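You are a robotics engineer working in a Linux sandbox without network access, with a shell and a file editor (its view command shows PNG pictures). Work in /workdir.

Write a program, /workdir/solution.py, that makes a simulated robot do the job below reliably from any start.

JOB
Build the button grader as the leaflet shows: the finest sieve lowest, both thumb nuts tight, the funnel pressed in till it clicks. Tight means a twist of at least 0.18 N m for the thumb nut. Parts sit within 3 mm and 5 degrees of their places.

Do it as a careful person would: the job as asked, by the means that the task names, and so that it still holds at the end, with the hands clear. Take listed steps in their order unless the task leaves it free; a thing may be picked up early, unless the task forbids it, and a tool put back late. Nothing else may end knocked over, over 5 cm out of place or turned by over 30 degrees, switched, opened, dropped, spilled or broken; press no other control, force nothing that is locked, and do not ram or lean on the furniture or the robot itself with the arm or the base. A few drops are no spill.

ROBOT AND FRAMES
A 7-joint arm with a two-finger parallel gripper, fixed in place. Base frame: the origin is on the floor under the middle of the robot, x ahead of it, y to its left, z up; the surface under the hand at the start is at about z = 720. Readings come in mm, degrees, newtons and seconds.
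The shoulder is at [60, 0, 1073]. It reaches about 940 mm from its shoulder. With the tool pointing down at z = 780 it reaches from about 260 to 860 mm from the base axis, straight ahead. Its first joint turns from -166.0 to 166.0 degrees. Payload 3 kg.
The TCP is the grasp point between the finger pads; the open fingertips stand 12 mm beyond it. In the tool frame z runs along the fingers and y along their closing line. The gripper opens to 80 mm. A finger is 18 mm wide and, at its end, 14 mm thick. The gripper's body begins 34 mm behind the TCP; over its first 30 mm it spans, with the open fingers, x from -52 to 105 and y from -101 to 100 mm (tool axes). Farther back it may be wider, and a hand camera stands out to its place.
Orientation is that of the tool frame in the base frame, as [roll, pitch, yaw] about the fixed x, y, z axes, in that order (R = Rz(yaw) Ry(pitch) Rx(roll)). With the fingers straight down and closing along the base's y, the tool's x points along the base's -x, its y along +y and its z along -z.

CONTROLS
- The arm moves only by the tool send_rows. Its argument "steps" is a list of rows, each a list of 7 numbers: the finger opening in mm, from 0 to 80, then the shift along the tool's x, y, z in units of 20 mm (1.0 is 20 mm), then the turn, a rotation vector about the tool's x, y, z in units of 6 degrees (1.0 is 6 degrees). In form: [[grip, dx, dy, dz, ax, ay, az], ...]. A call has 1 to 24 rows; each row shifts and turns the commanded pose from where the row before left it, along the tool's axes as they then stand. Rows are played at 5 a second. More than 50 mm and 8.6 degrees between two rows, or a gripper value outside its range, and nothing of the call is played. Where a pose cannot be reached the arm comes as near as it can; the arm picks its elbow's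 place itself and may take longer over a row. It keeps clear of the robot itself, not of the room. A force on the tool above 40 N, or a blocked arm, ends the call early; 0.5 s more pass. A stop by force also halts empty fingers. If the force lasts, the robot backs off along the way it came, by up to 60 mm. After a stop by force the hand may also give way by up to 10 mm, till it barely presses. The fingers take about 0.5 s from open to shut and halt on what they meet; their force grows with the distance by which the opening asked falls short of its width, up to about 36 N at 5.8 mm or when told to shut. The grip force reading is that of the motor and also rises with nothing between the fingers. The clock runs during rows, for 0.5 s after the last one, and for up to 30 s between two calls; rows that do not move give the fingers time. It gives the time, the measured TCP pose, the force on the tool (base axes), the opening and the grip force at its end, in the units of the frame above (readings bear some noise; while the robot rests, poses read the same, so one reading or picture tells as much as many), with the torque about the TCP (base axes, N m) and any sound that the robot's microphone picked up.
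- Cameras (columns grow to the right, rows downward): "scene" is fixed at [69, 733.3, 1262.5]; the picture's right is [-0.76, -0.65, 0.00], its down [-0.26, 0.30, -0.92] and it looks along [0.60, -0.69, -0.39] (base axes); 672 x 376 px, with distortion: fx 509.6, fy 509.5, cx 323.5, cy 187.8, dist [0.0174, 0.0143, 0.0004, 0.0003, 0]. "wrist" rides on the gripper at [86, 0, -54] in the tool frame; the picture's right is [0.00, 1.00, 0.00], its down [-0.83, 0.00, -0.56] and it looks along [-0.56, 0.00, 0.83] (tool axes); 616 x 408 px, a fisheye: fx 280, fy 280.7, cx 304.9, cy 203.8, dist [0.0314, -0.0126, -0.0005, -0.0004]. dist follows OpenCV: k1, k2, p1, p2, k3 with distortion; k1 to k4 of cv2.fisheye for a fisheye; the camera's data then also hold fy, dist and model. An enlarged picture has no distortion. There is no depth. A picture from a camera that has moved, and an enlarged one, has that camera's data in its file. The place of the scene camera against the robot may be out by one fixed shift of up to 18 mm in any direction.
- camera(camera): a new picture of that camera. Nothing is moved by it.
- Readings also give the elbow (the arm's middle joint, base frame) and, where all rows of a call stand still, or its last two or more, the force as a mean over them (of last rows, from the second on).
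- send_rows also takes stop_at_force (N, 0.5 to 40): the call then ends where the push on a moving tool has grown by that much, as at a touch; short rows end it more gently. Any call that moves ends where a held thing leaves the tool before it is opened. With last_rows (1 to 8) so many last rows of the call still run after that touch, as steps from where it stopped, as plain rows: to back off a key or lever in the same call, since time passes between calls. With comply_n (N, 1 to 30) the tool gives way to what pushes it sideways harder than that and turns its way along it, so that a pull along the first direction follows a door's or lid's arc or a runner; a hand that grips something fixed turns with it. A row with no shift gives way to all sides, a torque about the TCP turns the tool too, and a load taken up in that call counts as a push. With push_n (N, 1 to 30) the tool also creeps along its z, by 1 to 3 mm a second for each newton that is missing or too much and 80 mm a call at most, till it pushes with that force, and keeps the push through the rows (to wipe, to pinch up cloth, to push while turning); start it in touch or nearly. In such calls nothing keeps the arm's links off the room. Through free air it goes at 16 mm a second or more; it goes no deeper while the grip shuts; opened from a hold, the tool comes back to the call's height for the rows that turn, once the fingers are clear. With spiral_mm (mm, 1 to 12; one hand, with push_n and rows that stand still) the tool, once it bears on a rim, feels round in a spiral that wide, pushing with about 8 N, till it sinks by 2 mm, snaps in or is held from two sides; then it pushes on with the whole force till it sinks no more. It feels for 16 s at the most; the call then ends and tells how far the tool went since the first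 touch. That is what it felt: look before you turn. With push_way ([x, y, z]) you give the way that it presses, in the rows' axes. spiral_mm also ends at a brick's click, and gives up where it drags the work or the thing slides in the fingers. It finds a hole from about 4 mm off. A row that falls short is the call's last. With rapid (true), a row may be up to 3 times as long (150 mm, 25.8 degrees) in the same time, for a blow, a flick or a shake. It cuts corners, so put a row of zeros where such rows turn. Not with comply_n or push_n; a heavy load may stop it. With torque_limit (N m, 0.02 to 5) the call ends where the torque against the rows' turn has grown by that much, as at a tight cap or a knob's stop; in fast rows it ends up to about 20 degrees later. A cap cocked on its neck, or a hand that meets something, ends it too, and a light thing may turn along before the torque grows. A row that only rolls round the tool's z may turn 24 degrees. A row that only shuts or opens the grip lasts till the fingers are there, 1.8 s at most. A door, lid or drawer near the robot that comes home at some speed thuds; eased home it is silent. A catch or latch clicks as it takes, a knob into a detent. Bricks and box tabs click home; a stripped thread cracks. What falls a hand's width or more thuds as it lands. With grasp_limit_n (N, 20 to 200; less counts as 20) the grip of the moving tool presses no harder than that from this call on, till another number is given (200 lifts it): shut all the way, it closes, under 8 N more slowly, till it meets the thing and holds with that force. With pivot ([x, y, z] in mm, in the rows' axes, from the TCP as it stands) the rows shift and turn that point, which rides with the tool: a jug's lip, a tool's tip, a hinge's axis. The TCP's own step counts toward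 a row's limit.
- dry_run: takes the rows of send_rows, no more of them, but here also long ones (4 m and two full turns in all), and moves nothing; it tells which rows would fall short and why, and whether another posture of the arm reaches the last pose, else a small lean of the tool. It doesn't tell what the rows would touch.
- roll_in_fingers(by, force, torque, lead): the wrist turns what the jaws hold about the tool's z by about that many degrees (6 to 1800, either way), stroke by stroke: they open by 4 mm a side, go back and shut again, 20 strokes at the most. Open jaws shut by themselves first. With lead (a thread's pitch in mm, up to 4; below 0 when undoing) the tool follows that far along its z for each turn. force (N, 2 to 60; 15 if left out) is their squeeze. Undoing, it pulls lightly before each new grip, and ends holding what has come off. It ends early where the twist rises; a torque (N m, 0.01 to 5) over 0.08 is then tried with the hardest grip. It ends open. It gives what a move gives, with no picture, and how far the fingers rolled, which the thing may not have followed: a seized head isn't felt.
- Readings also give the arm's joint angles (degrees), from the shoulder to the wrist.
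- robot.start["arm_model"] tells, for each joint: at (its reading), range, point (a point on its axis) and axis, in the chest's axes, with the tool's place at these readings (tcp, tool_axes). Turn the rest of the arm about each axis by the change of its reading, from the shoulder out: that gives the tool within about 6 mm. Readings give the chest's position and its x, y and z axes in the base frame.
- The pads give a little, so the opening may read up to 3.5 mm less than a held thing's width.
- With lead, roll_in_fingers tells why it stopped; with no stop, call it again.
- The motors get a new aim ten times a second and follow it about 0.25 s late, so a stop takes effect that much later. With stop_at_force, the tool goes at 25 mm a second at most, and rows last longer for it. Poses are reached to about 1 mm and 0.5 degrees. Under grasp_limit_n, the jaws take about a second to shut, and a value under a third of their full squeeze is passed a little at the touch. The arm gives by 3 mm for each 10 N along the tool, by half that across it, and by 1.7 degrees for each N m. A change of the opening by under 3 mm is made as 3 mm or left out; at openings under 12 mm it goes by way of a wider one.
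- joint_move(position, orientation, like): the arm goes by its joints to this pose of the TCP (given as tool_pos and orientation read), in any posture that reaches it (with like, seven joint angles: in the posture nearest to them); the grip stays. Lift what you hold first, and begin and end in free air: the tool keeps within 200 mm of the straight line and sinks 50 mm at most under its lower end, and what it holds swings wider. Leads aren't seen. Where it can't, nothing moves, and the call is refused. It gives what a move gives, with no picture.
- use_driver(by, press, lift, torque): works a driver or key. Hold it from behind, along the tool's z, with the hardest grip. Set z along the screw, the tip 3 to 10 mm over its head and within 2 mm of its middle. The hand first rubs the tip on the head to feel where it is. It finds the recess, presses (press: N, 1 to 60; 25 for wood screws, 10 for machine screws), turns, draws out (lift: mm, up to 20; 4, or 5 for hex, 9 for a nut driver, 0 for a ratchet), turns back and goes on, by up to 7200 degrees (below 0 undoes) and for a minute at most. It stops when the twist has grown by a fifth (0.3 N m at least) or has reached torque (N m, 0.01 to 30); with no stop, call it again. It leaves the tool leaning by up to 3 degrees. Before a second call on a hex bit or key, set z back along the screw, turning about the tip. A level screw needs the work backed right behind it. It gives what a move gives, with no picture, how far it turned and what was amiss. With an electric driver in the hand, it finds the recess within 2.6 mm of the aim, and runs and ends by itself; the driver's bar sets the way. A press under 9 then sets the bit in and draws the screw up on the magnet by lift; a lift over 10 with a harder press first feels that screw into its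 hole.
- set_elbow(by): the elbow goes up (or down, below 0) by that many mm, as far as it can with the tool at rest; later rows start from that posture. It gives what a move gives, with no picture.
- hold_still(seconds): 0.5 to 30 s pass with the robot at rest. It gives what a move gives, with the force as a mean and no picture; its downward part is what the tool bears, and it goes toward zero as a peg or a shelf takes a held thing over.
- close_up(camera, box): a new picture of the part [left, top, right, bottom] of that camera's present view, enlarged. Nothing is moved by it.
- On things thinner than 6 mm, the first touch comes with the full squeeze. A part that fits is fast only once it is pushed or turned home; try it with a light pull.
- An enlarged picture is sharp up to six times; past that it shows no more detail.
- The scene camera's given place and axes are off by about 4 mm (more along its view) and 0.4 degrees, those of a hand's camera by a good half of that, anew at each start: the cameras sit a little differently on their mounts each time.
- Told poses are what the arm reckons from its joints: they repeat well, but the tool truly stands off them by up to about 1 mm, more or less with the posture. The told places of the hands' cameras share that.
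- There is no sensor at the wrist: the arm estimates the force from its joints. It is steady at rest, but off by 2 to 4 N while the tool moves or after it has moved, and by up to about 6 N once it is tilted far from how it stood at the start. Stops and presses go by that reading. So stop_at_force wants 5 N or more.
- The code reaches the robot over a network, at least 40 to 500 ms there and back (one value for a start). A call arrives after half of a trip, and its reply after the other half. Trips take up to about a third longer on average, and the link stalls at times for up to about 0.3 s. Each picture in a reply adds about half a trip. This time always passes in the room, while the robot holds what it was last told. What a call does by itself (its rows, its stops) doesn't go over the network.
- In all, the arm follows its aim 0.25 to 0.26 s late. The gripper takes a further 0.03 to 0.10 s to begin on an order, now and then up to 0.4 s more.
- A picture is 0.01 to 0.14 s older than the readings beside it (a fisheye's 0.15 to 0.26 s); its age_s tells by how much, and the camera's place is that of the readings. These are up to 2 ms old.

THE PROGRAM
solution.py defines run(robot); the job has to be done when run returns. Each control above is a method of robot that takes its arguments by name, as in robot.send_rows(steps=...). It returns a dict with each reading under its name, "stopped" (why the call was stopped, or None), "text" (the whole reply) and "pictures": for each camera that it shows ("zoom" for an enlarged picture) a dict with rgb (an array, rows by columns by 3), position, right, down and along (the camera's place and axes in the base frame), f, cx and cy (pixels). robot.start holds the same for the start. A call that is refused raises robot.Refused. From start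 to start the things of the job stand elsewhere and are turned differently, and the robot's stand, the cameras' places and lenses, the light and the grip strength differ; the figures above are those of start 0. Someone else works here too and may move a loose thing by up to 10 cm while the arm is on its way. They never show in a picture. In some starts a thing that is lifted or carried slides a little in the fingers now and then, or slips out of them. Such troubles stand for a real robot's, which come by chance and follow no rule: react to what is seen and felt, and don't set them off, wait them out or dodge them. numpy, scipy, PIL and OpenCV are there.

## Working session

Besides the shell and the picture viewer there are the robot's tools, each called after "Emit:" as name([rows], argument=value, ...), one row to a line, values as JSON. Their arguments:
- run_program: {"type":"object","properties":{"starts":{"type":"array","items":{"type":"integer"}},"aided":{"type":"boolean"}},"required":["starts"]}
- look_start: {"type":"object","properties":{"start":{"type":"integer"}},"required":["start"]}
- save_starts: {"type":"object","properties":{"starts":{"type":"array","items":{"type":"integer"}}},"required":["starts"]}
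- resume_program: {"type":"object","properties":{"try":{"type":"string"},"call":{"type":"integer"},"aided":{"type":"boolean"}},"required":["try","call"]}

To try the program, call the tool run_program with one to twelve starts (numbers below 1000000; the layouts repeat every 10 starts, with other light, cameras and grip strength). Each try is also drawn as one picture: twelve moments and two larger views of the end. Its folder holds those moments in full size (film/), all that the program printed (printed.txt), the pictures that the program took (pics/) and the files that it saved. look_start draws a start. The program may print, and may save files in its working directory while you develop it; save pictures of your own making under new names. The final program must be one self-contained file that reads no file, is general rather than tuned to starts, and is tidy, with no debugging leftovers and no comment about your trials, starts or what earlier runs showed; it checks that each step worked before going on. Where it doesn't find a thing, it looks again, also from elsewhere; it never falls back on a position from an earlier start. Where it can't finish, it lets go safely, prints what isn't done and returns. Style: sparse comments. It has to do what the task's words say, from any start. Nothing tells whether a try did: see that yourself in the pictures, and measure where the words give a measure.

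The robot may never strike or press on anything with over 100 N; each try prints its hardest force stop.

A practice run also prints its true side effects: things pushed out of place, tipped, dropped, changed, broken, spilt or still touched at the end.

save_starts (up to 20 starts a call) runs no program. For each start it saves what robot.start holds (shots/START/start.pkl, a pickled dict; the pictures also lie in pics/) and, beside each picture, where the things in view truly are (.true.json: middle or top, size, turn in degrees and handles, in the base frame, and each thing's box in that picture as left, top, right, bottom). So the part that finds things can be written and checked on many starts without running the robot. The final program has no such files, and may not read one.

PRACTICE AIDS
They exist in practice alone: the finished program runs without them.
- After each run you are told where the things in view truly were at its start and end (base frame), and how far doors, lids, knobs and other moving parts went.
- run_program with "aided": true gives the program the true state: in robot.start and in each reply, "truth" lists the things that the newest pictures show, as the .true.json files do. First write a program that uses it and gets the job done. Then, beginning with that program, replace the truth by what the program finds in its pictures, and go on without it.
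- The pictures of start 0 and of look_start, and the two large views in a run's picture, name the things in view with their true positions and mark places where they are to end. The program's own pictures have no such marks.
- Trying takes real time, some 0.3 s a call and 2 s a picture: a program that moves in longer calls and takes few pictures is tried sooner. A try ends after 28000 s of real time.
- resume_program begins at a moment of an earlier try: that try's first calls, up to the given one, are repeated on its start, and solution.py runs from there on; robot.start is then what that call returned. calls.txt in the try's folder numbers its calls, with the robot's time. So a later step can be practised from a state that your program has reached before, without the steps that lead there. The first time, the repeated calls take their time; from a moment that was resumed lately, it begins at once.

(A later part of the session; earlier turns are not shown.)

Emit:
run_program(starts=[20,21,22,23,14,25,26,27,38,29,34,35], aided=true)

```text
start 20: the program ran to its end; ended at 1027 s after 448 calls; force stops 0; side effects: none; picture: runs/024_start20/film.png
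truly, at the start (base frame, mm): catch pan middle [799.0, 272.0, 734.0], turned -90.0 degrees; blue sieve middle [566.0, -15.0, 734.0], turned 178.0 degrees; green sieve middle [498.0, 150.0, 734.0], turned -178.0 degrees; yellow sieve middle [765.0, -236.0, 734.0], turned 99.0 degrees; orange sieve middle [589.0, 264.0, 734.0], turned -88.0 degrees; red sieve middle [693.0, -58.0, 734.0], turned -159.0 degrees; sieve lid middle [700.0, 392.0, 737.0], turned 105.0 degrees; clamp bar middle [820.0, 113.0, 725.0], turned -89.0 degrees; thumb nut middle [811.0, -72.0, 727.0], turned -84.0 degrees; thumb nut middle [625.0, 168.0, 727.0], turned 87.0 degrees; funnel middle [486.0, -185.0, 741.0], turned 29.0 degrees
truly, at the end (base frame, mm): catch pan middle [696.0, 110.0, 746.0], turned -1.0 degrees; blue sieve middle [696.0, 110.0, 768.0], turned 120.0 degrees; green sieve middle [696.0, 110.0, 790.0], turned 105.0 degrees; yellow sieve middle [696.0, 110.0, 812.0], turned 53.0 degrees; orange sieve middle [696.0, 110.0, 834.0], turned 177.0 degrees; red sieve middle [695.0, 110.0, 856.0], turned -160.0 degrees; sieve lid middle [696.0, 110.0, 881.0], turned 83.0 degrees; clamp bar middle [696.0, 109.0, 881.0], turned -90.0 degrees; thumb nut middle [695.0, 178.0, 894.0], turned -94.0 degrees; thumb nut middle [695.0, 42.0, 892.0], turned 40.0 degrees; funnel middle [696.0, 109.0, 906.0], turned 63.0 degrees; leaflet middle [986.0, 50.0, 853.0], turned -93.0 degrees
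truly, parts that move: top chest drawer slides from 0 (shut) to 313 (open) mm: 0 at the start, 0 to 0 on the way, 0 at the end
The grader is built.

start 21: the program ran to its end; ended at 949 s after 433 calls; force stops 1, the hardest at 40 N; side effects: none; picture: runs/024_start21/film.png
truly, at the start (base frame, mm): catch pan middle [540.0, -238.0, 734.0], turned -58.0 degrees; blue sieve middle [559.0, -445.0, 734.0], turned -40.0 degrees; green sieve middle [461.0, 73.0, 734.0], turned -127.0 degrees; yellow sieve middle [712.0, -529.0, 734.0], turned 73.0 degrees; orange sieve middle [465.0, -97.0, 734.0], turned -98.0 degrees; red sieve middle [687.0, -396.0, 734.0], turned -93.0 degrees; sieve lid middle [655.0, 42.0, 737.0], turned -106.0 degrees; clamp bar middle [788.0, -223.0, 725.0], turned 95.0 degrees; thumb nut middle [666.0, -55.0, 727.0], turned 5.0 degrees; thumb nut middle [742.0, -82.0, 727.0], turned -66.0 degrees; funnel middle [500.0, -578.0, 741.0], turned -78.0 degrees; button back middle [610.0, 205.0, 744.0], turned -90.0 degrees; button centre middle [610.0, 145.0, 725.0], turned -90.0 degrees
truly, at the end (base frame, mm): catch pan middle [645.0, -240.0, 746.0], turned -92.0 degrees; blue sieve middle [645.0, -240.0, 768.0], turned -59.0 degrees; green sieve middle [645.0, -239.0, 790.0], turned 164.0 degrees; yellow sieve middle [645.0, -239.0, 812.0], turned 72.0 degrees; orange sieve middle [645.0, -239.0, 834.0], turned -143.0 degrees; red sieve middle [645.0, -239.0, 856.0], turned -106.0 degrees; sieve lid middle [645.0, -239.0, 881.0], turned -132.0 degrees; clamp bar middle [645.0, -239.0, 881.0], turned 90.0 degrees; thumb nut middle [645.0, -308.0, 893.0], turned -13.0 degrees; thumb nut middle [645.0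, -172.0, 893.0], turned -96.0 degrees; funnel middle [645.0, -239.0, 906.0], turned -48.0 degrees; leaflet middle [946.0, -221.0, 853.0], turned -91.0 degrees
truly, parts that move: top chest drawer slides from 0 (shut) to 313 (open) mm: 0 at the start, 0 to 0 on the way, 0 at the end
red sieve: it is not where it was
second thumb nut: the arm stopped: stopped in row 8: the force on the tool passed its limit at 40 N (the readings are from after the stop); the commanded pose is now the measured one
The grader is built.

start 22: the program ran to its end; ended at 1095 s after 493 calls; force stops 0; side effects: none; picture: runs/024_start22/film.png
truly, at the start (base frame, mm): catch pan middle [743.0, 315.0, 734.0], turned -84.0 degrees; blue sieve middle [524.0, -73.0, 734.0], turned 53.0 degrees; green sieve middle [422.0, 373.0, 734.0], turned 116.0 degrees; yellow sieve middle [698.0, -112.0, 734.0], turned -130.0 degrees; orange sieve middle [610.0, 378.0, 734.0], turned -64.0 degrees; red sieve middle [525.0, 151.0, 734.0], turned -105.0 degrees; sieve lid middle [775.0, 452.0, 737.0], turned -104.0 degrees; clamp bar middle [768.0, 154.0, 725.0], turned -85.0 degrees; thumb nut middle [605.0, 474.0, 727.0], turned 134.0 degrees; thumb nut middle [596.0, 56.0, 727.0], turned -74.0 degrees; funnel middle [668.0, 51.0, 741.0], turned 2.0 degrees
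truly, at the end (base frame, mm): catch pan middle [644.0, 160.0, 746.0], turned 79.0 degrees; blue sieve middle [644.0, 160.0, 768.0], turned 2.0 degrees; green sieve middle [645.0, 160.0, 790.0], turned 15.0 degrees; yellow sieve middle [644.0, 160.0, 812.0], turned 173.0 degrees; orange sieve middle [644.0, 160.0, 834.0], turned -167.0 degrees; red sieve middle [645.0, 160.0, 856.0], turned -147.0 degrees; sieve lid middle [645.0, 160.0, 881.0], turned -119.0 degrees; clamp bar middle [645.0, 159.0, 882.0], turned -90.0 degrees; thumb nut middle [645.0, 92.0, 894.0], turned 56.0 degrees; thumb nut middle [645.0, 228.0, 894.0], turned 16.0 degrees; funnel middle [645.0, 160.0, 906.0], turned 38.0 degrees; leaflet middle [928.0, 108.0, 853.0], turned -92.0 degrees
green sieve: it slipped out of the fingers
first thumb nut: it slipped out of the fingers
The grader is built.

start 23: the program ran to its end; ended at 967 s after 383 calls; force stops 0; side effects: none; picture: runs/024_start23/film.png
truly, at the start (base frame, mm): catch pan middle [750.0, 273.0, 734.0], turned -90.0 degrees; blue sieve middle [463.0, -9.0, 734.0], turned 47.0 degrees; green sieve middle [445.0, 291.0, 734.0], turned 96.0 degrees; yellow sieve middle [782.0, -174.0, 734.0], turned -91.0 degrees; orange sieve middle [553.0, 150.0, 734.0], turned -90.0 degrees; red sieve middle [741.0, -40.0, 734.0], turned 119.0 degrees; sieve lid middle [762.0, 383.0, 737.0], turned 88.0 degrees; clamp bar middle [824.0, 130.0, 725.0], turned -89.0 degrees; thumb nut middle [552.0, 239.0, 727.0], turned 32.0 degrees; thumb nut middle [569.0, 47.0, 727.0], turned 73.0 degrees; funnel middle [645.0, -191.0, 741.0], turned -85.0 degrees
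truly, at the end (base frame, mm): catch pan middle [696.0, 110.0, 746.0], turned -108.0 degrees; blue sieve middle [696.0, 110.0, 768.0], turned -7.0 degrees; green sieve middle [696.0, 110.0, 790.0], turned 1.0 degrees; yellow sieve middle [696.0, 110.0, 812.0], turned -146.0 degrees; orange sieve middle [696.0, 109.0, 834.0], turned 170.0 degrees; red sieve middle [696.0, 109.0, 856.0], turned -176.0 degrees; sieve lid middle [696.0, 108.0, 881.0], turned 70.0 degrees; clamp bar middle [696.0, 109.0, 882.0], turned -90.0 degrees; thumb nut middle [695.0, 42.0, 894.0], turned -22.0 degrees; thumb nut middle [695.0, 178.0, 894.0], turned 51.0 degrees; funnel middle [696.0, 108.0, 906.0], turned -57.0 degrees; leaflet middle [998.0, 105.0, 853.0], turned -90.0 degrees
The grader is built.

start 14: the program ran to its end; ended at 968 s after 466 calls; force stops 1, the hardest at 40 N; side effects: none; picture: runs/024_start14/film.png
truly, at the start (base frame, mm): catch pan middle [230.0, 718.0, 734.0], turned 179.0 degrees; blue sieve middle [458.0, 745.0, 734.0], turned 4.0 degrees; green sieve middle [88.0, 597.0, 734.0], turned -93.0 degrees; yellow sieve middle [682.0, 484.0, 734.0], turned -121.0 degrees; orange sieve middle [206.0, 528.0, 734.0], turned -5.0 degrees; red sieve middle [622.0, 636.0, 734.0], turned -48.0 degrees; sieve lid middle [97.0, 764.0, 737.0], turned 28.0 degrees; clamp bar middle [362.0, 478.0, 725.0], turned 125.0 degrees; thumb nut middle [263.0, 804.0, 727.0], turned -142.0 degrees; thumb nut middle [501.0, 624.0, 727.0], turned 121.0 degrees; funnel middle [558.0, 504.0, 741.0], turned -170.0 degrees
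truly, at the end (base frame, mm): catch pan middle [389.0, 645.0, 746.0], turned 163.0 degrees; blue sieve middle [389.0, 644.0, 768.0], turned -136.0 degrees; green sieve middle [389.0, 645.0, 790.0], turned -152.0 degrees; yellow sieve middle [389.0, 645.0, 812.0], turned -129.0 degrees; orange sieve middle [389.0, 645.0, 834.0], turned -50.0 degrees; red sieve middle [389.0, 645.0, 856.0], turned 18.0 degrees; sieve lid middle [390.0, 645.0, 881.0], turned 3.0 degrees; clamp bar middle [390.0, 645.0, 881.0], turned 0.0 degrees; thumb nut middle [458.0, 645.0, 893.0], turned 123.0 degrees; thumb nut middle [322.0, 645.0, 893.0], turned -6.0 degrees; funnel middle [390.0, 645.0, 906.0], turned -152.0 degrees; leaflet middle [390.0, 941.0, 853.0], turned 0.0 degrees
second thumb nut: the arm stopped: stopped in row 12: the force on the tool passed its limit at 40 N (the readings are from after the stop); the commanded pose is now the measured one
The grader is built.

start 25: the program ran to its end; ended at 961 s after 396 calls; force stops 0; side effects: none; picture: runs/024_start25/film.png
truly, at the start (base frame, mm): catch pan middle [560.0, 443.0, 734.0], turned 30.0 degrees; blue sieve middle [570.0, 143.0, 734.0], turned 15.0 degrees; green sieve middle [324.0, 446.0, 734.0], turned -104.0 degrees; yellow sieve middle [884.0, 129.0, 734.0], turned -73.0 degrees; orange sieve middle [487.0, 268.0, 734.0], turned 8.0 degrees; red sieve middle [758.0, 227.0, 734.0], turned -20.0 degrees; sieve lid middle [528.0, 589.0, 737.0], turned -133.0 degrees; clamp bar middle [737.0, 412.0, 725.0], turned -48.0 degrees; thumb nut middle [384.0, 350.0, 727.0], turned -128.0 degrees; thumb nut middle [696.0, 131.0, 727.0], turned 21.0 degrees; funnel middle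 [733.0, -62.0, 741.0], turned 122.0 degrees
truly, at the end (base frame, mm): catch pan middle [662.0, 322.0, 746.0], turned 17.0 degrees; blue sieve middle [662.0, 322.0, 768.0], turned -15.0 degrees; green sieve middle [662.0, 322.0, 790.0], turned -179.0 degrees; yellow sieve middle [662.0, 322.0, 812.0], turned -57.0 degrees; orange sieve middle [662.0, 322.0, 834.0], turned -40.0 degrees; red sieve middle [662.0, 322.0, 856.0], turned -43.0 degrees; sieve lid middle [663.0, 322.0, 881.0], turned -155.0 degrees; clamp bar middle [662.0, 321.0, 882.0], turned -45.0 degrees; thumb nut middle [709.0, 274.0, 894.0], turned 179.0 degrees; thumb nut middle [613.0, 370.0, 894.0], turned 24.0 degrees; funnel middle [663.0, 322.0, 906.0], turned 157.0 degrees; leaflet middle [844.0, 534.0, 853.0], turned -44.0 degrees
catch pan: it is not where it was
The grader is built.

start 26: the program ran to its end; ended at 1205 s after 548 calls; force stops 0; side effects: none; picture: runs/024_start26/film.png
truly, at the start (base frame, mm): catch pan middle [484.0, 589.0, 734.0], turned -42.0 degrees; blue sieve middle [478.0, 259.0, 734.0], turned 125.0 degrees; green sieve middle [241.0, 556.0, 734.0], turned -122.0 degrees; yellow sieve middle [866.0, 272.0, 734.0], turned 120.0 degrees; orange sieve middle [380.0, 477.0, 734.0], turned -142.0 degrees; red sieve middle [735.0, 310.0, 734.0], turned 48.0 degrees; sieve lid middle [429.0, 720.0, 737.0], turned 60.0 degrees; clamp bar middle [646.0, 527.0, 725.0], turned -47.0 degrees; thumb nut middle [393.0, 351.0, 727.0], turned 32.0 degrees; thumb nut middle [470.0, 406.0, 727.0], turned 77.0 degrees; funnel middle [757.0, 152.0, 741.0], turned -160.0 degrees
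truly, at the end (base frame, mm): catch pan middle [554.0, 427.0, 746.0], turned -61.0 degrees; blue sieve middle [554.0, 427.0, 768.0], turned 80.0 degrees; green sieve middle [554.0, 428.0, 790.0], turned 150.0 degrees; yellow sieve middle [554.0, 428.0, 812.0], turned 149.0 degrees; orange sieve middle [555.0, 429.0, 834.0], turned 147.0 degrees; red sieve middle [555.0, 429.0, 856.0], turned 26.0 degrees; sieve lid middle [555.0, 428.0, 881.0], turned 31.0 degrees; clamp bar middle [554.0, 428.0, 882.0], turned -45.0 degrees; thumb nut middle [507.0, 476.0, 894.0], turned 70.0 degrees; thumb nut middle [603.0, 380.0, 894.0], turned 19.0 degrees; funnel middle [555.0, 428.0, 906.0], turned -130.0 degrees; leaflet middle [810.0, 580.0, 853.0], turned -44.0 degrees
truly, parts that move: top chest drawer slides from 0 (shut) to 313 (open) mm: 0 at the start, 0 to 0 on the way, 0 at the end
sieve lid: it slipped out of the fingers
clamp bar: it slipped out of the fingers
second thumb nut: it slipped out of the fingers
The grader is built.

start 27: the program ran to its end; ended at 1017 s after 402 calls; force stops 0; side effects: none; picture: runs/024_start27/film.png
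truly, at the start (base frame, mm): catch pan middle [503.0, 466.0, 734.0], turned -38.0 degrees; blue sieve middle [695.0, 193.0, 734.0], turned -56.0 degrees; green sieve middle [341.0, 456.0, 734.0], turned -144.0 degrees; yellow sieve middle [854.0, 175.0, 734.0], turned -48.0 degrees; orange sieve middle [454.0, 264.0, 734.0], turned 108.0 degrees; red sieve middle [772.0, 343.0, 734.0], turned 47.0 degrees; sieve lid middle [439.0, 605.0, 737.0], turned -38.0 degrees; clamp bar middle [654.0, 510.0, 725.0], turned -25.0 degrees; thumb nut middle [582.0, 627.0, 727.0], turned -72.0 degrees; thumb nut middle [560.0, 217.0, 727.0], turned -15.0 degrees; funnel middle [736.0, 87.0, 741.0], turned -133.0 degrees
truly, at the end (base frame, mm): catch pan middle [625.0, 357.0, 746.0], turned -65.0 degrees; blue sieve middle [625.0, 357.0, 768.0], turned -88.0 degrees; green sieve middle [625.0, 357.0, 790.0], turned 146.0 degrees; yellow sieve middle [625.0, 357.0, 812.0], turned -72.0 degrees; orange sieve middle [625.0, 358.0, 834.0], turned 61.0 degrees; red sieve middle [625.0, 358.0, 856.0], turned -6.0 degrees; sieve lid middle [625.0, 358.0, 881.0], turned -63.0 degrees; clamp bar middle [626.0, 357.0, 881.0], turned -44.0 degrees; thumb nut middle [578.0, 405.0, 894.0], turned -121.0 degrees; thumb nut middle [674.0, 309.0, 892.0], turned -55.0 degrees; funnel middle [626.0, 357.0, 906.0], turned -109.0 degrees; leaflet middle [863.0, 539.0, 853.0], turned -44.0 degrees
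truly, parts that move: top chest drawer slides from 0 (shut) to 313 (open) mm: 0 at the start, 0 to 0 on the way, 0 at the end
The grader is built.

start 38: the program ran to its end; ended at 1094 s after 427 calls; force stops 0; side effects: none; picture: runs/024_start38/film.png
truly, at the start (base frame, mm): catch pan middle [119.0, 734.0, 734.0], turned 9.0 degrees; blue sieve middle [265.0, 542.0, 734.0], turned -21.0 degrees; green sieve middle [7.0, 559.0, 734.0], turned -76.0 degrees; yellow sieve middle [633.0, 462.0, 734.0], turned -98.0 degrees; orange sieve middle [138.0, 609.0, 734.0], turned 1.0 degrees; red sieve middle [483.0, 662.0, 734.0], turned -9.0 degrees; sieve lid middle [-9.0, 741.0, 737.0], turned -96.0 degrees; clamp bar middle [298.0, 764.0, 725.0], turned -8.0 degrees; thumb nut middle [100.0, 487.0, 727.0], turned 16.0 degrees; thumb nut middle [384.0, 538.0, 727.0], turned -177.0 degrees; funnel middle [389.0, 384.0, 741.0], turned 105.0 degrees
truly, at the end (base frame, mm): catch pan middle [290.0, 645.0, 746.0], turned 104.0 degrees; blue sieve middle [290.0, 645.0, 768.0], turned -66.0 degrees; green sieve middle [290.0, 645.0, 790.0], turned -140.0 degrees; yellow sieve middle [289.0, 645.0, 812.0], turned -109.0 degrees; orange sieve middle [289.0, 645.0, 834.0], turned -47.0 degrees; red sieve middle [289.0, 645.0, 856.0], turned -16.0 degrees; sieve lid middle [289.0, 645.0, 881.0], turned -122.0 degrees; clamp bar middle [290.0, 645.0, 881.0], turned 1.0 degrees; thumb nut middle [358.0, 645.0, 894.0], turned -38.0 degrees; thumb nut middle [222.0, 645.0, 892.0], turned -106.0 degrees; funnel middle [289.0, 645.0, 906.0], turned 126.0 degrees; leaflet middle [318.0, 940.0, 853.0], turned -2.0 degrees
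blue sieve: it is not where it was
The grader is built.

start 29: the program ran to its end; ended at 1105 s after 473 calls; force stops 0; side effects: none; picture: runs/024_start29/film.png
truly, at the start (base frame, mm): catch pan middle [590.0, 201.0, 734.0], turned -85.0 degrees; blue sieve middle [596.0, 72.0, 734.0], turned -128.0 degrees; green sieve middle [529.0, 489.0, 734.0], turned 20.0 degrees; yellow sieve middle [790.0, -117.0, 734.0], turned -76.0 degrees; orange sieve middle [638.0, 353.0, 734.0], turned 12.0 degrees; red sieve middle [747.0, 72.0, 734.0], turned 131.0 degrees; sieve lid middle [738.0, 505.0, 737.0], turned -79.0 degrees; clamp bar middle [799.0, 256.0, 725.0], turned 111.0 degrees; thumb nut middle [843.0, 103.0, 727.0], turned 95.0 degrees; thumb nut middle [693.0, -63.0, 727.0], turned -53.0 degrees; funnel middle [448.0, -23.0, 741.0], turned -66.0 degrees
truly, at the end (base frame, mm): catch pan middle [696.0, 210.0, 746.0], turned -155.0 degrees; blue sieve middle [697.0, 210.0, 768.0], turned 163.0 degrees; green sieve middle [696.0, 209.0, 790.0], turned -86.0 degrees; yellow sieve middle [696.0, 210.0, 812.0], turned -131.0 degrees; orange sieve middle [696.0, 210.0, 834.0], turned -89.0 degrees; red sieve middle [696.0, 210.0, 856.0], turned -171.0 degrees; sieve lid middle [696.0, 210.0, 881.0], turned -100.0 degrees; clamp bar middle [696.0, 209.0, 881.0], turned 90.0 degrees; thumb nut middle [695.0, 278.0, 893.0], turned 34.0 degrees; thumb nut middle [695.0, 142.0, 893.0], turned -51.0 degrees; funnel middle [696.0, 210.0, 906.0], turned -44.0 degrees; leaflet middle [988.0, 133.0, 853.0], turned -92.0 degrees
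truly, parts that move: top chest drawer slides from 0 (shut) to 313 (open) mm: 0 at the start, 0 to 0 on the way, 0 at the end
orange sieve: it is not where it was
The grader is built.

start 34: the program ran to its end; ended at 1336 s after 523 calls; force stops 0; side effects: none; picture: runs/024_start34/film.png
truly, at the start (base frame, mm): catch pan middle [230.0, 718.0, 734.0], turned 179.0 degrees; blue sieve middle [458.0, 745.0, 734.0], turned 4.0 degrees; green sieve middle [88.0, 597.0, 734.0], turned -93.0 degrees; yellow sieve middle [682.0, 484.0, 734.0], turned -121.0 degrees; orange sieve middle [206.0, 528.0, 734.0], turned -5.0 degrees; red sieve middle [622.0, 636.0, 734.0], turned -48.0 degrees; sieve lid middle [97.0, 764.0, 737.0], turned 28.0 degrees; clamp bar middle [362.0, 478.0, 725.0], turned 125.0 degrees; thumb nut middle [263.0, 804.0, 727.0], turned -142.0 degrees; thumb nut middle [501.0, 624.0, 727.0], turned 121.0 degrees; funnel middle [558.0, 504.0, 741.0], turned -170.0 degrees; button centre middle [5.0, 610.0, 725.0], turned 0.0 degrees; button back middle [-55.0, 610.0, 744.0], turned 0.0 degrees; button centre middle [5.0, 665.0, 725.0], turned 0.0 degrees; button back middle [-55.0, 665.0, 744.0], turned 0.0 degrees
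truly, at the end (base frame, mm): catch pan middle [391.0, 645.0, 746.0], turned 172.0 degrees; blue sieve middle [390.0, 645.0, 768.0], turned -116.0 degrees; green sieve middle [390.0, 645.0, 790.0], turned -150.0 degrees; yellow sieve middle [391.0, 646.0, 812.0], turned -128.0 degrees; orange sieve middle [391.0, 646.0, 834.0], turned -49.0 degrees; red sieve middle [391.0, 646.0, 856.0], turned 19.0 degrees; sieve lid middle [391.0, 646.0, 881.0], turned 0.0 degrees; clamp bar middle [391.0, 645.0, 882.0], turned 0.0 degrees; thumb nut middle [458.0, 645.0, 894.0], turned 150.0 degrees; thumb nut middle [322.0, 645.0, 894.0], turned -31.0 degrees; funnel middle [391.0, 646.0, 906.0], turned -152.0 degrees; leaflet middle [390.0, 941.0, 853.0], turned 0.0 degrees
blue sieve: it slipped out of the fingers
sieve lid: it slipped out of the fingers
sieve lid: it slipped out of the fingers
The grader is built.

start 35: the program ran to its end; ended at 1077 s after 425 calls; force stops 0; side effects: none; picture: runs/024_start35/film.png
truly, at the start (base frame, mm): catch pan middle [560.0, 443.0, 734.0], turned 30.0 degrees; blue sieve middle [570.0, 143.0, 734.0], turned 15.0 degrees; green sieve middle [324.0, 446.0, 734.0], turned -104.0 degrees; yellow sieve middle [884.0, 129.0, 734.0], turned -73.0 degrees; orange sieve middle [487.0, 268.0, 734.0], turned 8.0 degrees; red sieve middle [758.0, 227.0, 734.0], turned -20.0 degrees; sieve lid middle [528.0, 589.0, 737.0], turned -133.0 degrees; clamp bar middle [737.0, 412.0, 725.0], turned -48.0 degrees; thumb nut middle [384.0, 350.0, 727.0], turned -128.0 degrees; thumb nut middle [696.0, 131.0, 727.0], turned 21.0 degrees; funnel middle [733.0, -62.0, 741.0], turned 122.0 degrees
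truly, at the end (base frame, mm): catch pan middle [661.0, 321.0, 746.0], turned 19.0 degrees; blue sieve middle [661.0, 321.0, 768.0], turned -16.0 degrees; green sieve middle [662.0, 322.0, 790.0], turned -177.0 degrees; yellow sieve middle [661.0, 322.0, 812.0], turned -54.0 degrees; orange sieve middle [661.0, 322.0, 834.0], turned -39.0 degrees; red sieve middle [661.0, 322.0, 856.0], turned -44.0 degrees; sieve lid middle [660.0, 321.0, 881.0], turned -156.0 degrees; clamp bar middle [661.0, 321.0, 881.0], turned -45.0 degrees; thumb nut middle [709.0, 274.0, 893.0], turned -159.0 degrees; thumb nut middle [613.0, 370.0, 893.0], turned -26.0 degrees; funnel middle [660.0, 321.0, 906.0], turned 158.0 degrees; leaflet middle [844.0, 534.0, 853.0], turned -44.0 degrees
catch pan: the hand met something on its way down
The grader is built.
```

```bash
cd /workdir; wc -l src/*.py; cat src/a_head.py src/c_motion.py
```

```text
  152 src/a_head.py
  282 src/b_vision.py
  242 src/c_motion.py
  153 src/d_bench.py
  111 src/e_plan.py
  206 src/f_job.py
 1146 total
"""Builds the button grader: pan, five sieves, lid, clamp bar, two thumb nuts, funnel.

Lengths are in mm and angles in degrees. A part's frame has its origin in the middle of
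its underside and z along its axis.
"""
from dataclasses import dataclass, field
from functools import cache
from itertools import product

import cv2
import numpy as np
from scipy import ndimage
from scipy.optimize import linear_sum_assignment
from scipy.spatial import Delaunay, cKDTree
from scipy.spatial.transform import Rotation

TABLE = 720.0
UP = np.array([0.0, 0.0, 1.0])
SHOULDER = np.array([60.0, 0.0, 1073.0])
ROD_OFFSET, ROD_TOP, PLATE_TOP = 68.0, 184.0, 12.0
STACK_PITCH, BAR_SEAT, NUT_SEAT, FUNNEL_SEAT = 22.0, 156.5, 166.5, 165.0
THREAD_LENGTH, THREAD_LEAD = 5.5, 1.0
WALL_RADIUS = 43.4
RINGS = ("catch pan", "blue sieve", "green sieve", "yellow sieve", "orange sieve", "red sieve")
HUES = {"blue sieve": 222, "green sieve": 145, "yellow sieve": 48, "orange sieve": 24, "red sieve": 356}
NUTS = ("first thumb nut", "second thumb nut")
ORDER = RINGS + ("sieve lid", "clamp bar") + NUTS + ("funnel",)


class Failed(Exception):
    """A step that did not work."""


# ---------------------------------------------------------------- geometry

def heading(angle):
    a = np.radians(angle)
    return np.stack([np.cos(a), np.sin(a), np.zeros_like(a)], axis=-1)


def azimuth(v):
    return np.degrees(np.arctan2(v[..., 1], v[..., 0]))


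def wrap(angle, period=360.0):
    return (angle + period / 2) % period - period / 2


def unit(v):
    return v / (np.linalg.norm(v, axis=-1, keepdims=True) + 1e-12)


def turn(vector):
    return Rotation.from_rotvec(vector, degrees=True).as_matrix()


def rotvec(matrix):
    return Rotation.from_matrix(matrix).as_rotvec(degrees=True)


def flat(v):
    return np.asarray(v, float) * [1, 1, 0]


@dataclass
class Pose:
    p: np.ndarray
    R: np.ndarray = field(default_factory=lambda: np.eye(3))

    def __matmul__(self, other):
        return Pose(self.p + self.R @ other.p, self.R @ other.R)

    def inverse(self):
        return Pose(-self.R.T @ self.p, self.R.T)

    def points(self, local):
        return np.asarray(local, float) @ self.R.T + self.p

    def shifted(self, by):
        return Pose(self.p + by, self.R)

    @property
    def yaw(self):
        return azimuth(self.R[:, 0])

    @property
    def tilt(self):
        return np.degrees(np.arccos(min(1.0, abs(self.R[2, 2]))))


def upright(xy, height=0.0, yaw=0.0):
    return Pose(np.array([xy[0], xy[1], TABLE + height]), turn(UP * yaw))


def pointing_down(yaw, pitch=0.0):
    """Tool axes with x towards yaw, leaning by pitch about the closing line."""
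    yaw, pitch = np.broadcast_arrays(np.asarray(yaw, float), np.asarray(pitch, float))
    angles = np.stack([np.full(yaw.shape, 180.0), -pitch, yaw], axis=-1)
    return Rotation.from_euler("xyz", angles, degrees=True).as_matrix()


@dataclass
class Shape:
    """The edges of a part as a camera sees them from above."""
    radius: float
    height: float
    circles: tuple          # x, radius, z
    slab: tuple = ()        # half length, half width, z
    walls: tuple = ()       # x, radius, lowest z, highest z

    def top_edges(self):
        points, tangents = [], []
        for x, radius, z in self.circles:
            a = np.linspace(0, 360, int(np.clip(2.2 * radius, 16, 72)), endpoint=False)
            points.append(heading(a) * radius + [x, 0, z])
            tangents.append(heading(a + 90))
        if self.slab:
            for k in range(4):
                along, out = self.slab[k % 2], self.slab[1 - k % 2]
                s = np.linspace(4 - along, along - 4, int(along / 2.5))[:, None]
                points.append(heading(90.0 * k) * s + heading(90.0 * k + 90) * out + UP * self.slab[2])
                tangents.append(heading(90.0 * k) + 0 * s)
        return np.vstack(points), np.vstack(tangents)

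    def edges(self, eye):
        points, tangents = ([a] for a in self.top_edges())
        for x, radius, low, high in self.walls:
            centre = np.array([x, 0.0, 0.0])
            distance = np.linalg.norm(flat(eye - centre))
            z = np.linspace(low, high, int(np.clip((high - low) / 3, 4, 24)))[:, None]
            for side in (-1, 1):
                a = azimuth(eye - centre) + side * np.degrees(np.arccos(min(1.0, radius / distance)))
                points.append(centre + heading(a) * radius + UP * z)
                tangents.append(UP + 0 * z)
        return np.vstack(points), np.vstack(tangents)


SHAPES = {
    "base": Shape(100, 18, ((0, 47, 18), (0, 42, 18)), (84.1, 54.3, 10.6),
                  ((-ROD_OFFSET, 3.35, 25, 155), (ROD_OFFSET, 3.35, 25, 155))),
    "ring": Shape(45, 28, ((0, 45, 28), (0, 41.85, 28))),
    "lid": Shape(45, 34, ((0, 45, 11), (0, 18, 34), (0, 15.3, 34))),
    "bar": Shape(86, 10, ((0, 19.5, 10), (-ROD_OFFSET, 4.3, 10), (ROD_OFFSET, 4.3, 10)), (82.1, 27.1, 10)),
    "nut": Shape(13.5, 14, ((0, 13.2, 14), (0, 3.1, 14))),
    "funnel": Shape(29, 43, ((0, 29, 43), (0, 26.7, 43))),
}


def kind_of(name):
    return "ring" if name in RINGS else name.split()[-1]




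# ---------------------------------------------------------------- the arm and the room it needs

def ball_row(a, b, radius, count):
    return np.c_[np.linspace(a, b, count), np.full(count, radius)]


FOREARM_BALLS = np.vstack([ball_row((0, -10, 0), (0, 82, 0), 51.5, 6), ball_row((0, 82, -40), (0, 60, -200), 40, 5),
                           ball_row((0, 20, -220), (0, 0, -320), 60, 3)])
WRIST_BALLS = np.vstack([ball_row((-88, 0, -45), (-88, 0, 72), 49, 6), ball_row((-30, 0, -5), (-60, 0, -15), 52, 2)])
HAND_BALLS = np.vstack([ball_row((0, -80, -55), (0, 80, -55), 23, 13), ball_row((0, -80, -90), (0, 85, -90), 26, 9),
                        ball_row((40, -40, -128), (54, -54, -128), 27, 2), ball_row((40, 0, -95), (75, 0, -80), 10, 4),
                        ball_row((91, 0, -62), (91, 0, -76), 20, 2), ball_row((-38, -8, -64), (-38, 8, -64), 19, 2),
                        ball_row((-38, -8, -88), (-38, 8, -88), 19, 2), ball_row((-15, -56, -96), (-15, 56, -96), 18, 7),
                        ball_row((15, -56, -96), (15, 56, -96), 18, 7)])
UPPER_ARM, FOREARM, LONGEST_REACH = 326.6, 392.8, 715.5
ROLL_RANGE, MAST_AZIMUTH = (-200.0, 110.0), 143.0


def arm_balls(p, R, opening):
    """Spheres round the fingers, hand, wrist and forearm at n tool poses, and the reach left over."""
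    z = R[..., 2]
    flange = p - 207 * z
    back = inward = unit(flat(SHOULDER - flange))
    for _ in range(3):
        lead = back + 0.15 * inward
        offset = unit(lead - (lead * z).sum(axis=-1, keepdims=True) * z)
        wrist = flange + 88 * offset
        reach = np.linalg.norm(SHOULDER - wrist, axis=-1)
        corner = (FOREARM ** 2 + reach ** 2 - UPPER_ARM ** 2) / (2 * FOREARM * reach)
        slope = np.arcsin((SHOULDER - wrist)[:, 2] / reach) + np.arccos(corner.clip(-1, 1)) + np.radians(12.1)
        back = unit(flat(SHOULDER - wrist)) * np.cos(slope)[:, None] + UP * np.sin(slope)[:, None]
    side = np.cross(z, offset)
    links = ((p, R, finger_balls(opening + 0 * reach)), (p, R, HAND_BALLS[None]),
             (wrist, np.stack([offset, side, z], axis=-1), WRIST_BALLS[None]),
             (wrist, np.stack([np.cross(back, side), side, -back], axis=-1), FOREARM_BALLS[None]))
    centres = [origin[:, None] + balls[..., :3] @ axes.swapaxes(1, 2) for origin, axes, balls in links]
    return np.hstack(centres), np.hstack([balls[0, :, 3] for _, _, balls in links]), LONGEST_REACH - reach


def polar(p, R):
    """Tool poses as azimuth, radius and height about the shoulder, two angles of lean, and roll."""
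    angle = azimuth(p - SHOULDER)
    local = turn(-angle[..., None] * UP) @ R
    axis = np.cross(-UP, local[..., 2])
    lean = unit(axis) * np.degrees(np.arccos((-local[..., 2, 2:]).clip(-1, 1)))
    roll = wrap(225 - azimuth((turn(-lean) @ local)[..., 0])) - 45
    return np.stack([angle, np.linalg.norm(flat(p - SHOULDER), axis=-1), p[..., 2], lean[..., 0], lean[..., 1], roll], -1)


def from_polar(c):
    c = np.asarray(c, float)
    p = flat(SHOULDER) + heading(c[..., 0]) * c[..., 1:2] + UP * c[..., 2:3]
    return p, turn(c[..., :1] * UP) @ turn(c[..., 3:] * [1, 1, 0]) @ pointing_down(180 - c[..., 5])


def eased(count):
    """Fractions of a way that start and end gently."""
    steps = np.minimum(np.minimum(np.arange(count) + 1, count - np.arange(count)), 3)
    return np.cumsum(steps) / steps.sum()


def swing(start, goal, pace=42):
    """Tool poses from start to goal round the shoulder, one for each row."""
    a, b = polar(start.p, start.R), polar(goal.p, goal.R)
    change = b - a
    way = np.linalg.norm([np.radians(change[0]) * max(a[1], b[1]), change[1], change[2]])
    angle = abs(change[0] - change[5]) + np.linalg.norm(change[3:5])
    return from_polar(a + eased(int(max(way / pace, angle / pace * 5.6)) + 3)[:, None] * change)


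class Room:
    """What stands on and round the table: upright blocks with round corners, and loose points."""

    def __init__(self, blocks, cloud=None):
        self.blocks, self.cloud = blocks, cloud

    def gaps(self, centres, radii):
        gap = np.full(centres.shape[:-1], 99.0)
        for pose, half, corner, top in self.blocks:
            local = (centres - pose.p)[..., :2] @ turn(UP * pose.yaw)[:2, :2]
            beside = np.linalg.norm(np.maximum(abs(local) - half, 0), axis=-1) - corner
            gap = np.minimum(gap, np.hypot(np.maximum(beside, 0), np.maximum(centres[..., 2] - pose.p[2] - top, 0)))
        if self.cloud is not None:
            gap = np.minimum(gap, self.cloud.query(centres, distance_upper_bound=99)[0])
        return gap - radii

    def clearance(self, p, R, opening, load=None):
        """The least gap that the arm leaves at each pose; below zero where it can't be there."""
        centres, radii, spare = arm_balls(p, R, opening)
        gaps, fingers = self.gaps(centres, radii), len(finger_balls(0))
        gaps[:, :fingers] = 2 * gaps[:, :fingers] - 2
        gaps[:, fingers:] = np.minimum(gaps, 1.5 * (centres[..., 2] - TABLE - radii))[:, fingers:]
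        least = gaps.min(axis=1)
        if load is not None:
            least = np.minimum(least, self.gaps(p[:, None] + load @ R.swapaxes(1, 2), 0).min(axis=1))
        roll = polar(p, R)[:, 5]
        return np.where((spare > 0) & (roll > ROLL_RANGE[0]) & (roll < ROLL_RANGE[1]), least, -99.0)


class Arm:
    def __init__(self, robot):
        self.robot, self.state = robot, robot.start
        self.opening, self.mount = float(min(80, round(self.width))), np.zeros(6)
        self.clicks = 0

    @property
    def pose(self):
        R = Rotation.from_euler("xyz", self.state["orientation"], degrees=True).as_matrix()
        return Pose(np.array(self.state["tool_pos"], float), R)

    @property
    def width(self):
        return self.state["gripper_width"]

    def call(self, control, **arguments):
        """Runs a control and returns why it stopped, if it did."""
        try:
            self.state = getattr(self.robot, control)(**arguments)
        except self.robot.Refused as refusal:
            raise Failed(f"{control} was refused: {refusal}") from None
        heard = [line for line in self.state["text"].splitlines() if line.startswith("heard")]
        self.clicks += any(sound in line for line in heard for sound in ("snap", "click"))
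        if "held thing left" in (self.state["stopped"] or ""):
            raise Failed("it slipped out of the fingers")
        return self.state["stopped"]

    def follow(self, path, **options):
        while path:
            rows, here = [], self.pose
            while path and len(rows) < 24:
                step = here.inverse() @ path[0]
                share = 1 / max(1, np.linalg.norm(step.p) / 48, np.linalg.norm(rotvec(step.R)) / 8.3)
                shift, spin = step.p * share, rotvec(step.R) * share
                rows.append([self.opening, *(shift / 20).tolist(), *(spin / 6).tolist()])
                here, path = here @ Pose(shift, turn(spin)), path[int(share == 1):]
            if self.call("send_rows", steps=rows, **options):
                return self.state["stopped"]
        return None

    def line(self, goal, pace, **options):
        """Goes straight to goal, by pace mm in each row."""
        start = self.pose
        shift, spin = goal.p - start.p, rotvec(goal.R @ start.R.T)
        count = int(max(np.linalg.norm(shift) / pace, np.linalg.norm(spin) / 6)) + 1
        shares = eased(count + 2) if pace > 20 and count > 1 else np.arange(1, count + 1) / count
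        return self.follow([Pose(start.p + s * shift, turn(s * spin) @ start.R) for s in shares], **options)

    def move(self, goal, tolerance=3.0, pace=35):
        """Goes straight to goal through free air and makes sure of getting there."""
        for attempt in range(4):
            miss = self.pose.inverse() @ goal
            if np.linalg.norm(miss.p) < tolerance and np.linalg.norm(rotvec(miss.R)) < 0.7 * tolerance:
                return
            if self.line(goal, pace):
                raise Failed(f"the arm stopped: {self.state['stopped']}")
        if np.linalg.norm(self.pose.p - goal.p) > tolerance + 3:
            raise Failed("the arm fell short")

    def feel(self, goal, beyond=0.0, slack=1.5):
        """Goes down to goal, and a little beyond, unless it meets something. Returns how far above goal it ends."""
        for attempt in range(4):
            height = self.pose.p[2]
            self.line(goal.shifted(-UP * beyond), 8, stop_at_force=7)
            if self.pose.p[2] < goal.p[2] + slack or self.pose.p[2] > height - 1:
                break
        return self.pose.p[2] - goal.p[2]

    def rise(self, by):
        self.move(self.pose.shifted(UP * by), tolerance=5.0, pace=18)

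    def travel(self, goal, room, load=None, careful=False):
        """Rises as far as the room needs, swings over and comes down on goal."""
        start, options = self.pose, []
        for height in min(start.p[2], goal.p[2]) + np.arange(0, 420, 20):
            ends = [end.shifted(UP * max(0, height - end.p[2])) for end in (start, goal)]
            p, R = swing(*ends, pace=42 if load is None else 28)
            options.append((min(room.clearance(p, R, self.opening, load).min(), 25), -height, ends[0], p, R))
            if options[-1][0] == 25:
                break
        _, _, top, p, R = max(options, key=lambda option: option[:2])
        self.move(top, tolerance=8.0)
        if self.follow([Pose(*pose) for pose in zip(p, R)]):
            raise Failed(f"the arm stopped: {self.state['stopped']}")
        if careful:
            self.straighten()
            if self.feel(goal, slack=4.0) > 4:
                raise Failed("the hand met something on its way down")
        self.move(goal)
        self.straighten()

    def move_joints(self, place, like):
        """Goes by the joints to a polar pose, elbow up; False where the arm finds no way."""
        p, R = from_polar(place)
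        angles = Rotation.from_matrix(R).as_euler("xyz", degrees=True)
        try:
            self.call("joint_move", position=p.tolist(), orientation=angles.tolist(),
                      like=[float(a) for a in (place[0], like[0], 0, like[1], 0, like[2], place[5])])
        except Failed:
            return False
        return True

    def straighten(self):
        """Brings the elbow over the line from shoulder to hand, as arm_balls takes it to be."""
        joints = self.state["joint angles"]
        if abs(joints[2]) > 7 and not self.move_joints(polar(self.pose.p, self.pose.R), joints[1::2]):
            self.call("set_elbow", by=100)

    def leave_start(self, place):
        if self.move_joints(place, (0, 115, 65)):
            return
        here = polar(self.pose.p, self.pose.R)
        if here[0] > MAST_AZIMUTH - 30:
            # The forearm lies behind the pedestal's mast: back off, fold up and pass inside it.
            for angle, radius, z in ((max(here[0], MAST_AZIMUTH + 3), 540, here[2]), (174, 500, 1180),
                                     (176, 300, 1350), (176, 110, 1450)):
                self.follow([Pose(*pose) for pose in zip(*swing(self.pose, Pose(*from_polar([angle, radius, z, 0, 0, 90]))))])
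                for _ in range(2):
                    self.call("set_elbow", by=200)
            self.move_joints([min(place[0], 80), 110, 1450, 0, 0, 90], (-45, 95, 130))
            self.move_joints(place, (0, 115, 65))

    def grip(self, opening):
        self.opening = float(opening)
        self.call("send_rows", steps=[[self.opening, 0, 0, 0, 0, 0, 0]] * 2)

    def look(self):
        self.call("hold_still", seconds=0.5)
        return View(self.robot.camera(camera="wrist")["pictures"]["wrist"], self.pose, self.width, self.mount)

    def zoom(self, view, point, size):
        """An enlarged picture of what lies round a point in view, in a list; empty if that is out of sight."""
        limits = np.array(view.rgb.shape[1::-1])
        middle = view.project(point)
        half = np.clip(view.f[0] * size / np.linalg.norm(point - view.camera()[0]) / 2, 40, 190)
        if (middle < 10).any() or (middle > limits - 10).any():
            return []
        middle = middle.clip(half, limits - half)
        box = np.r_[middle - half, middle + half].astype(int).tolist()
        picture = self.robot.close_up(camera="wrist", box=box)["pictures"]["zoom"]
        return [View(picture, self.pose, self.width, self.mount)]
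```

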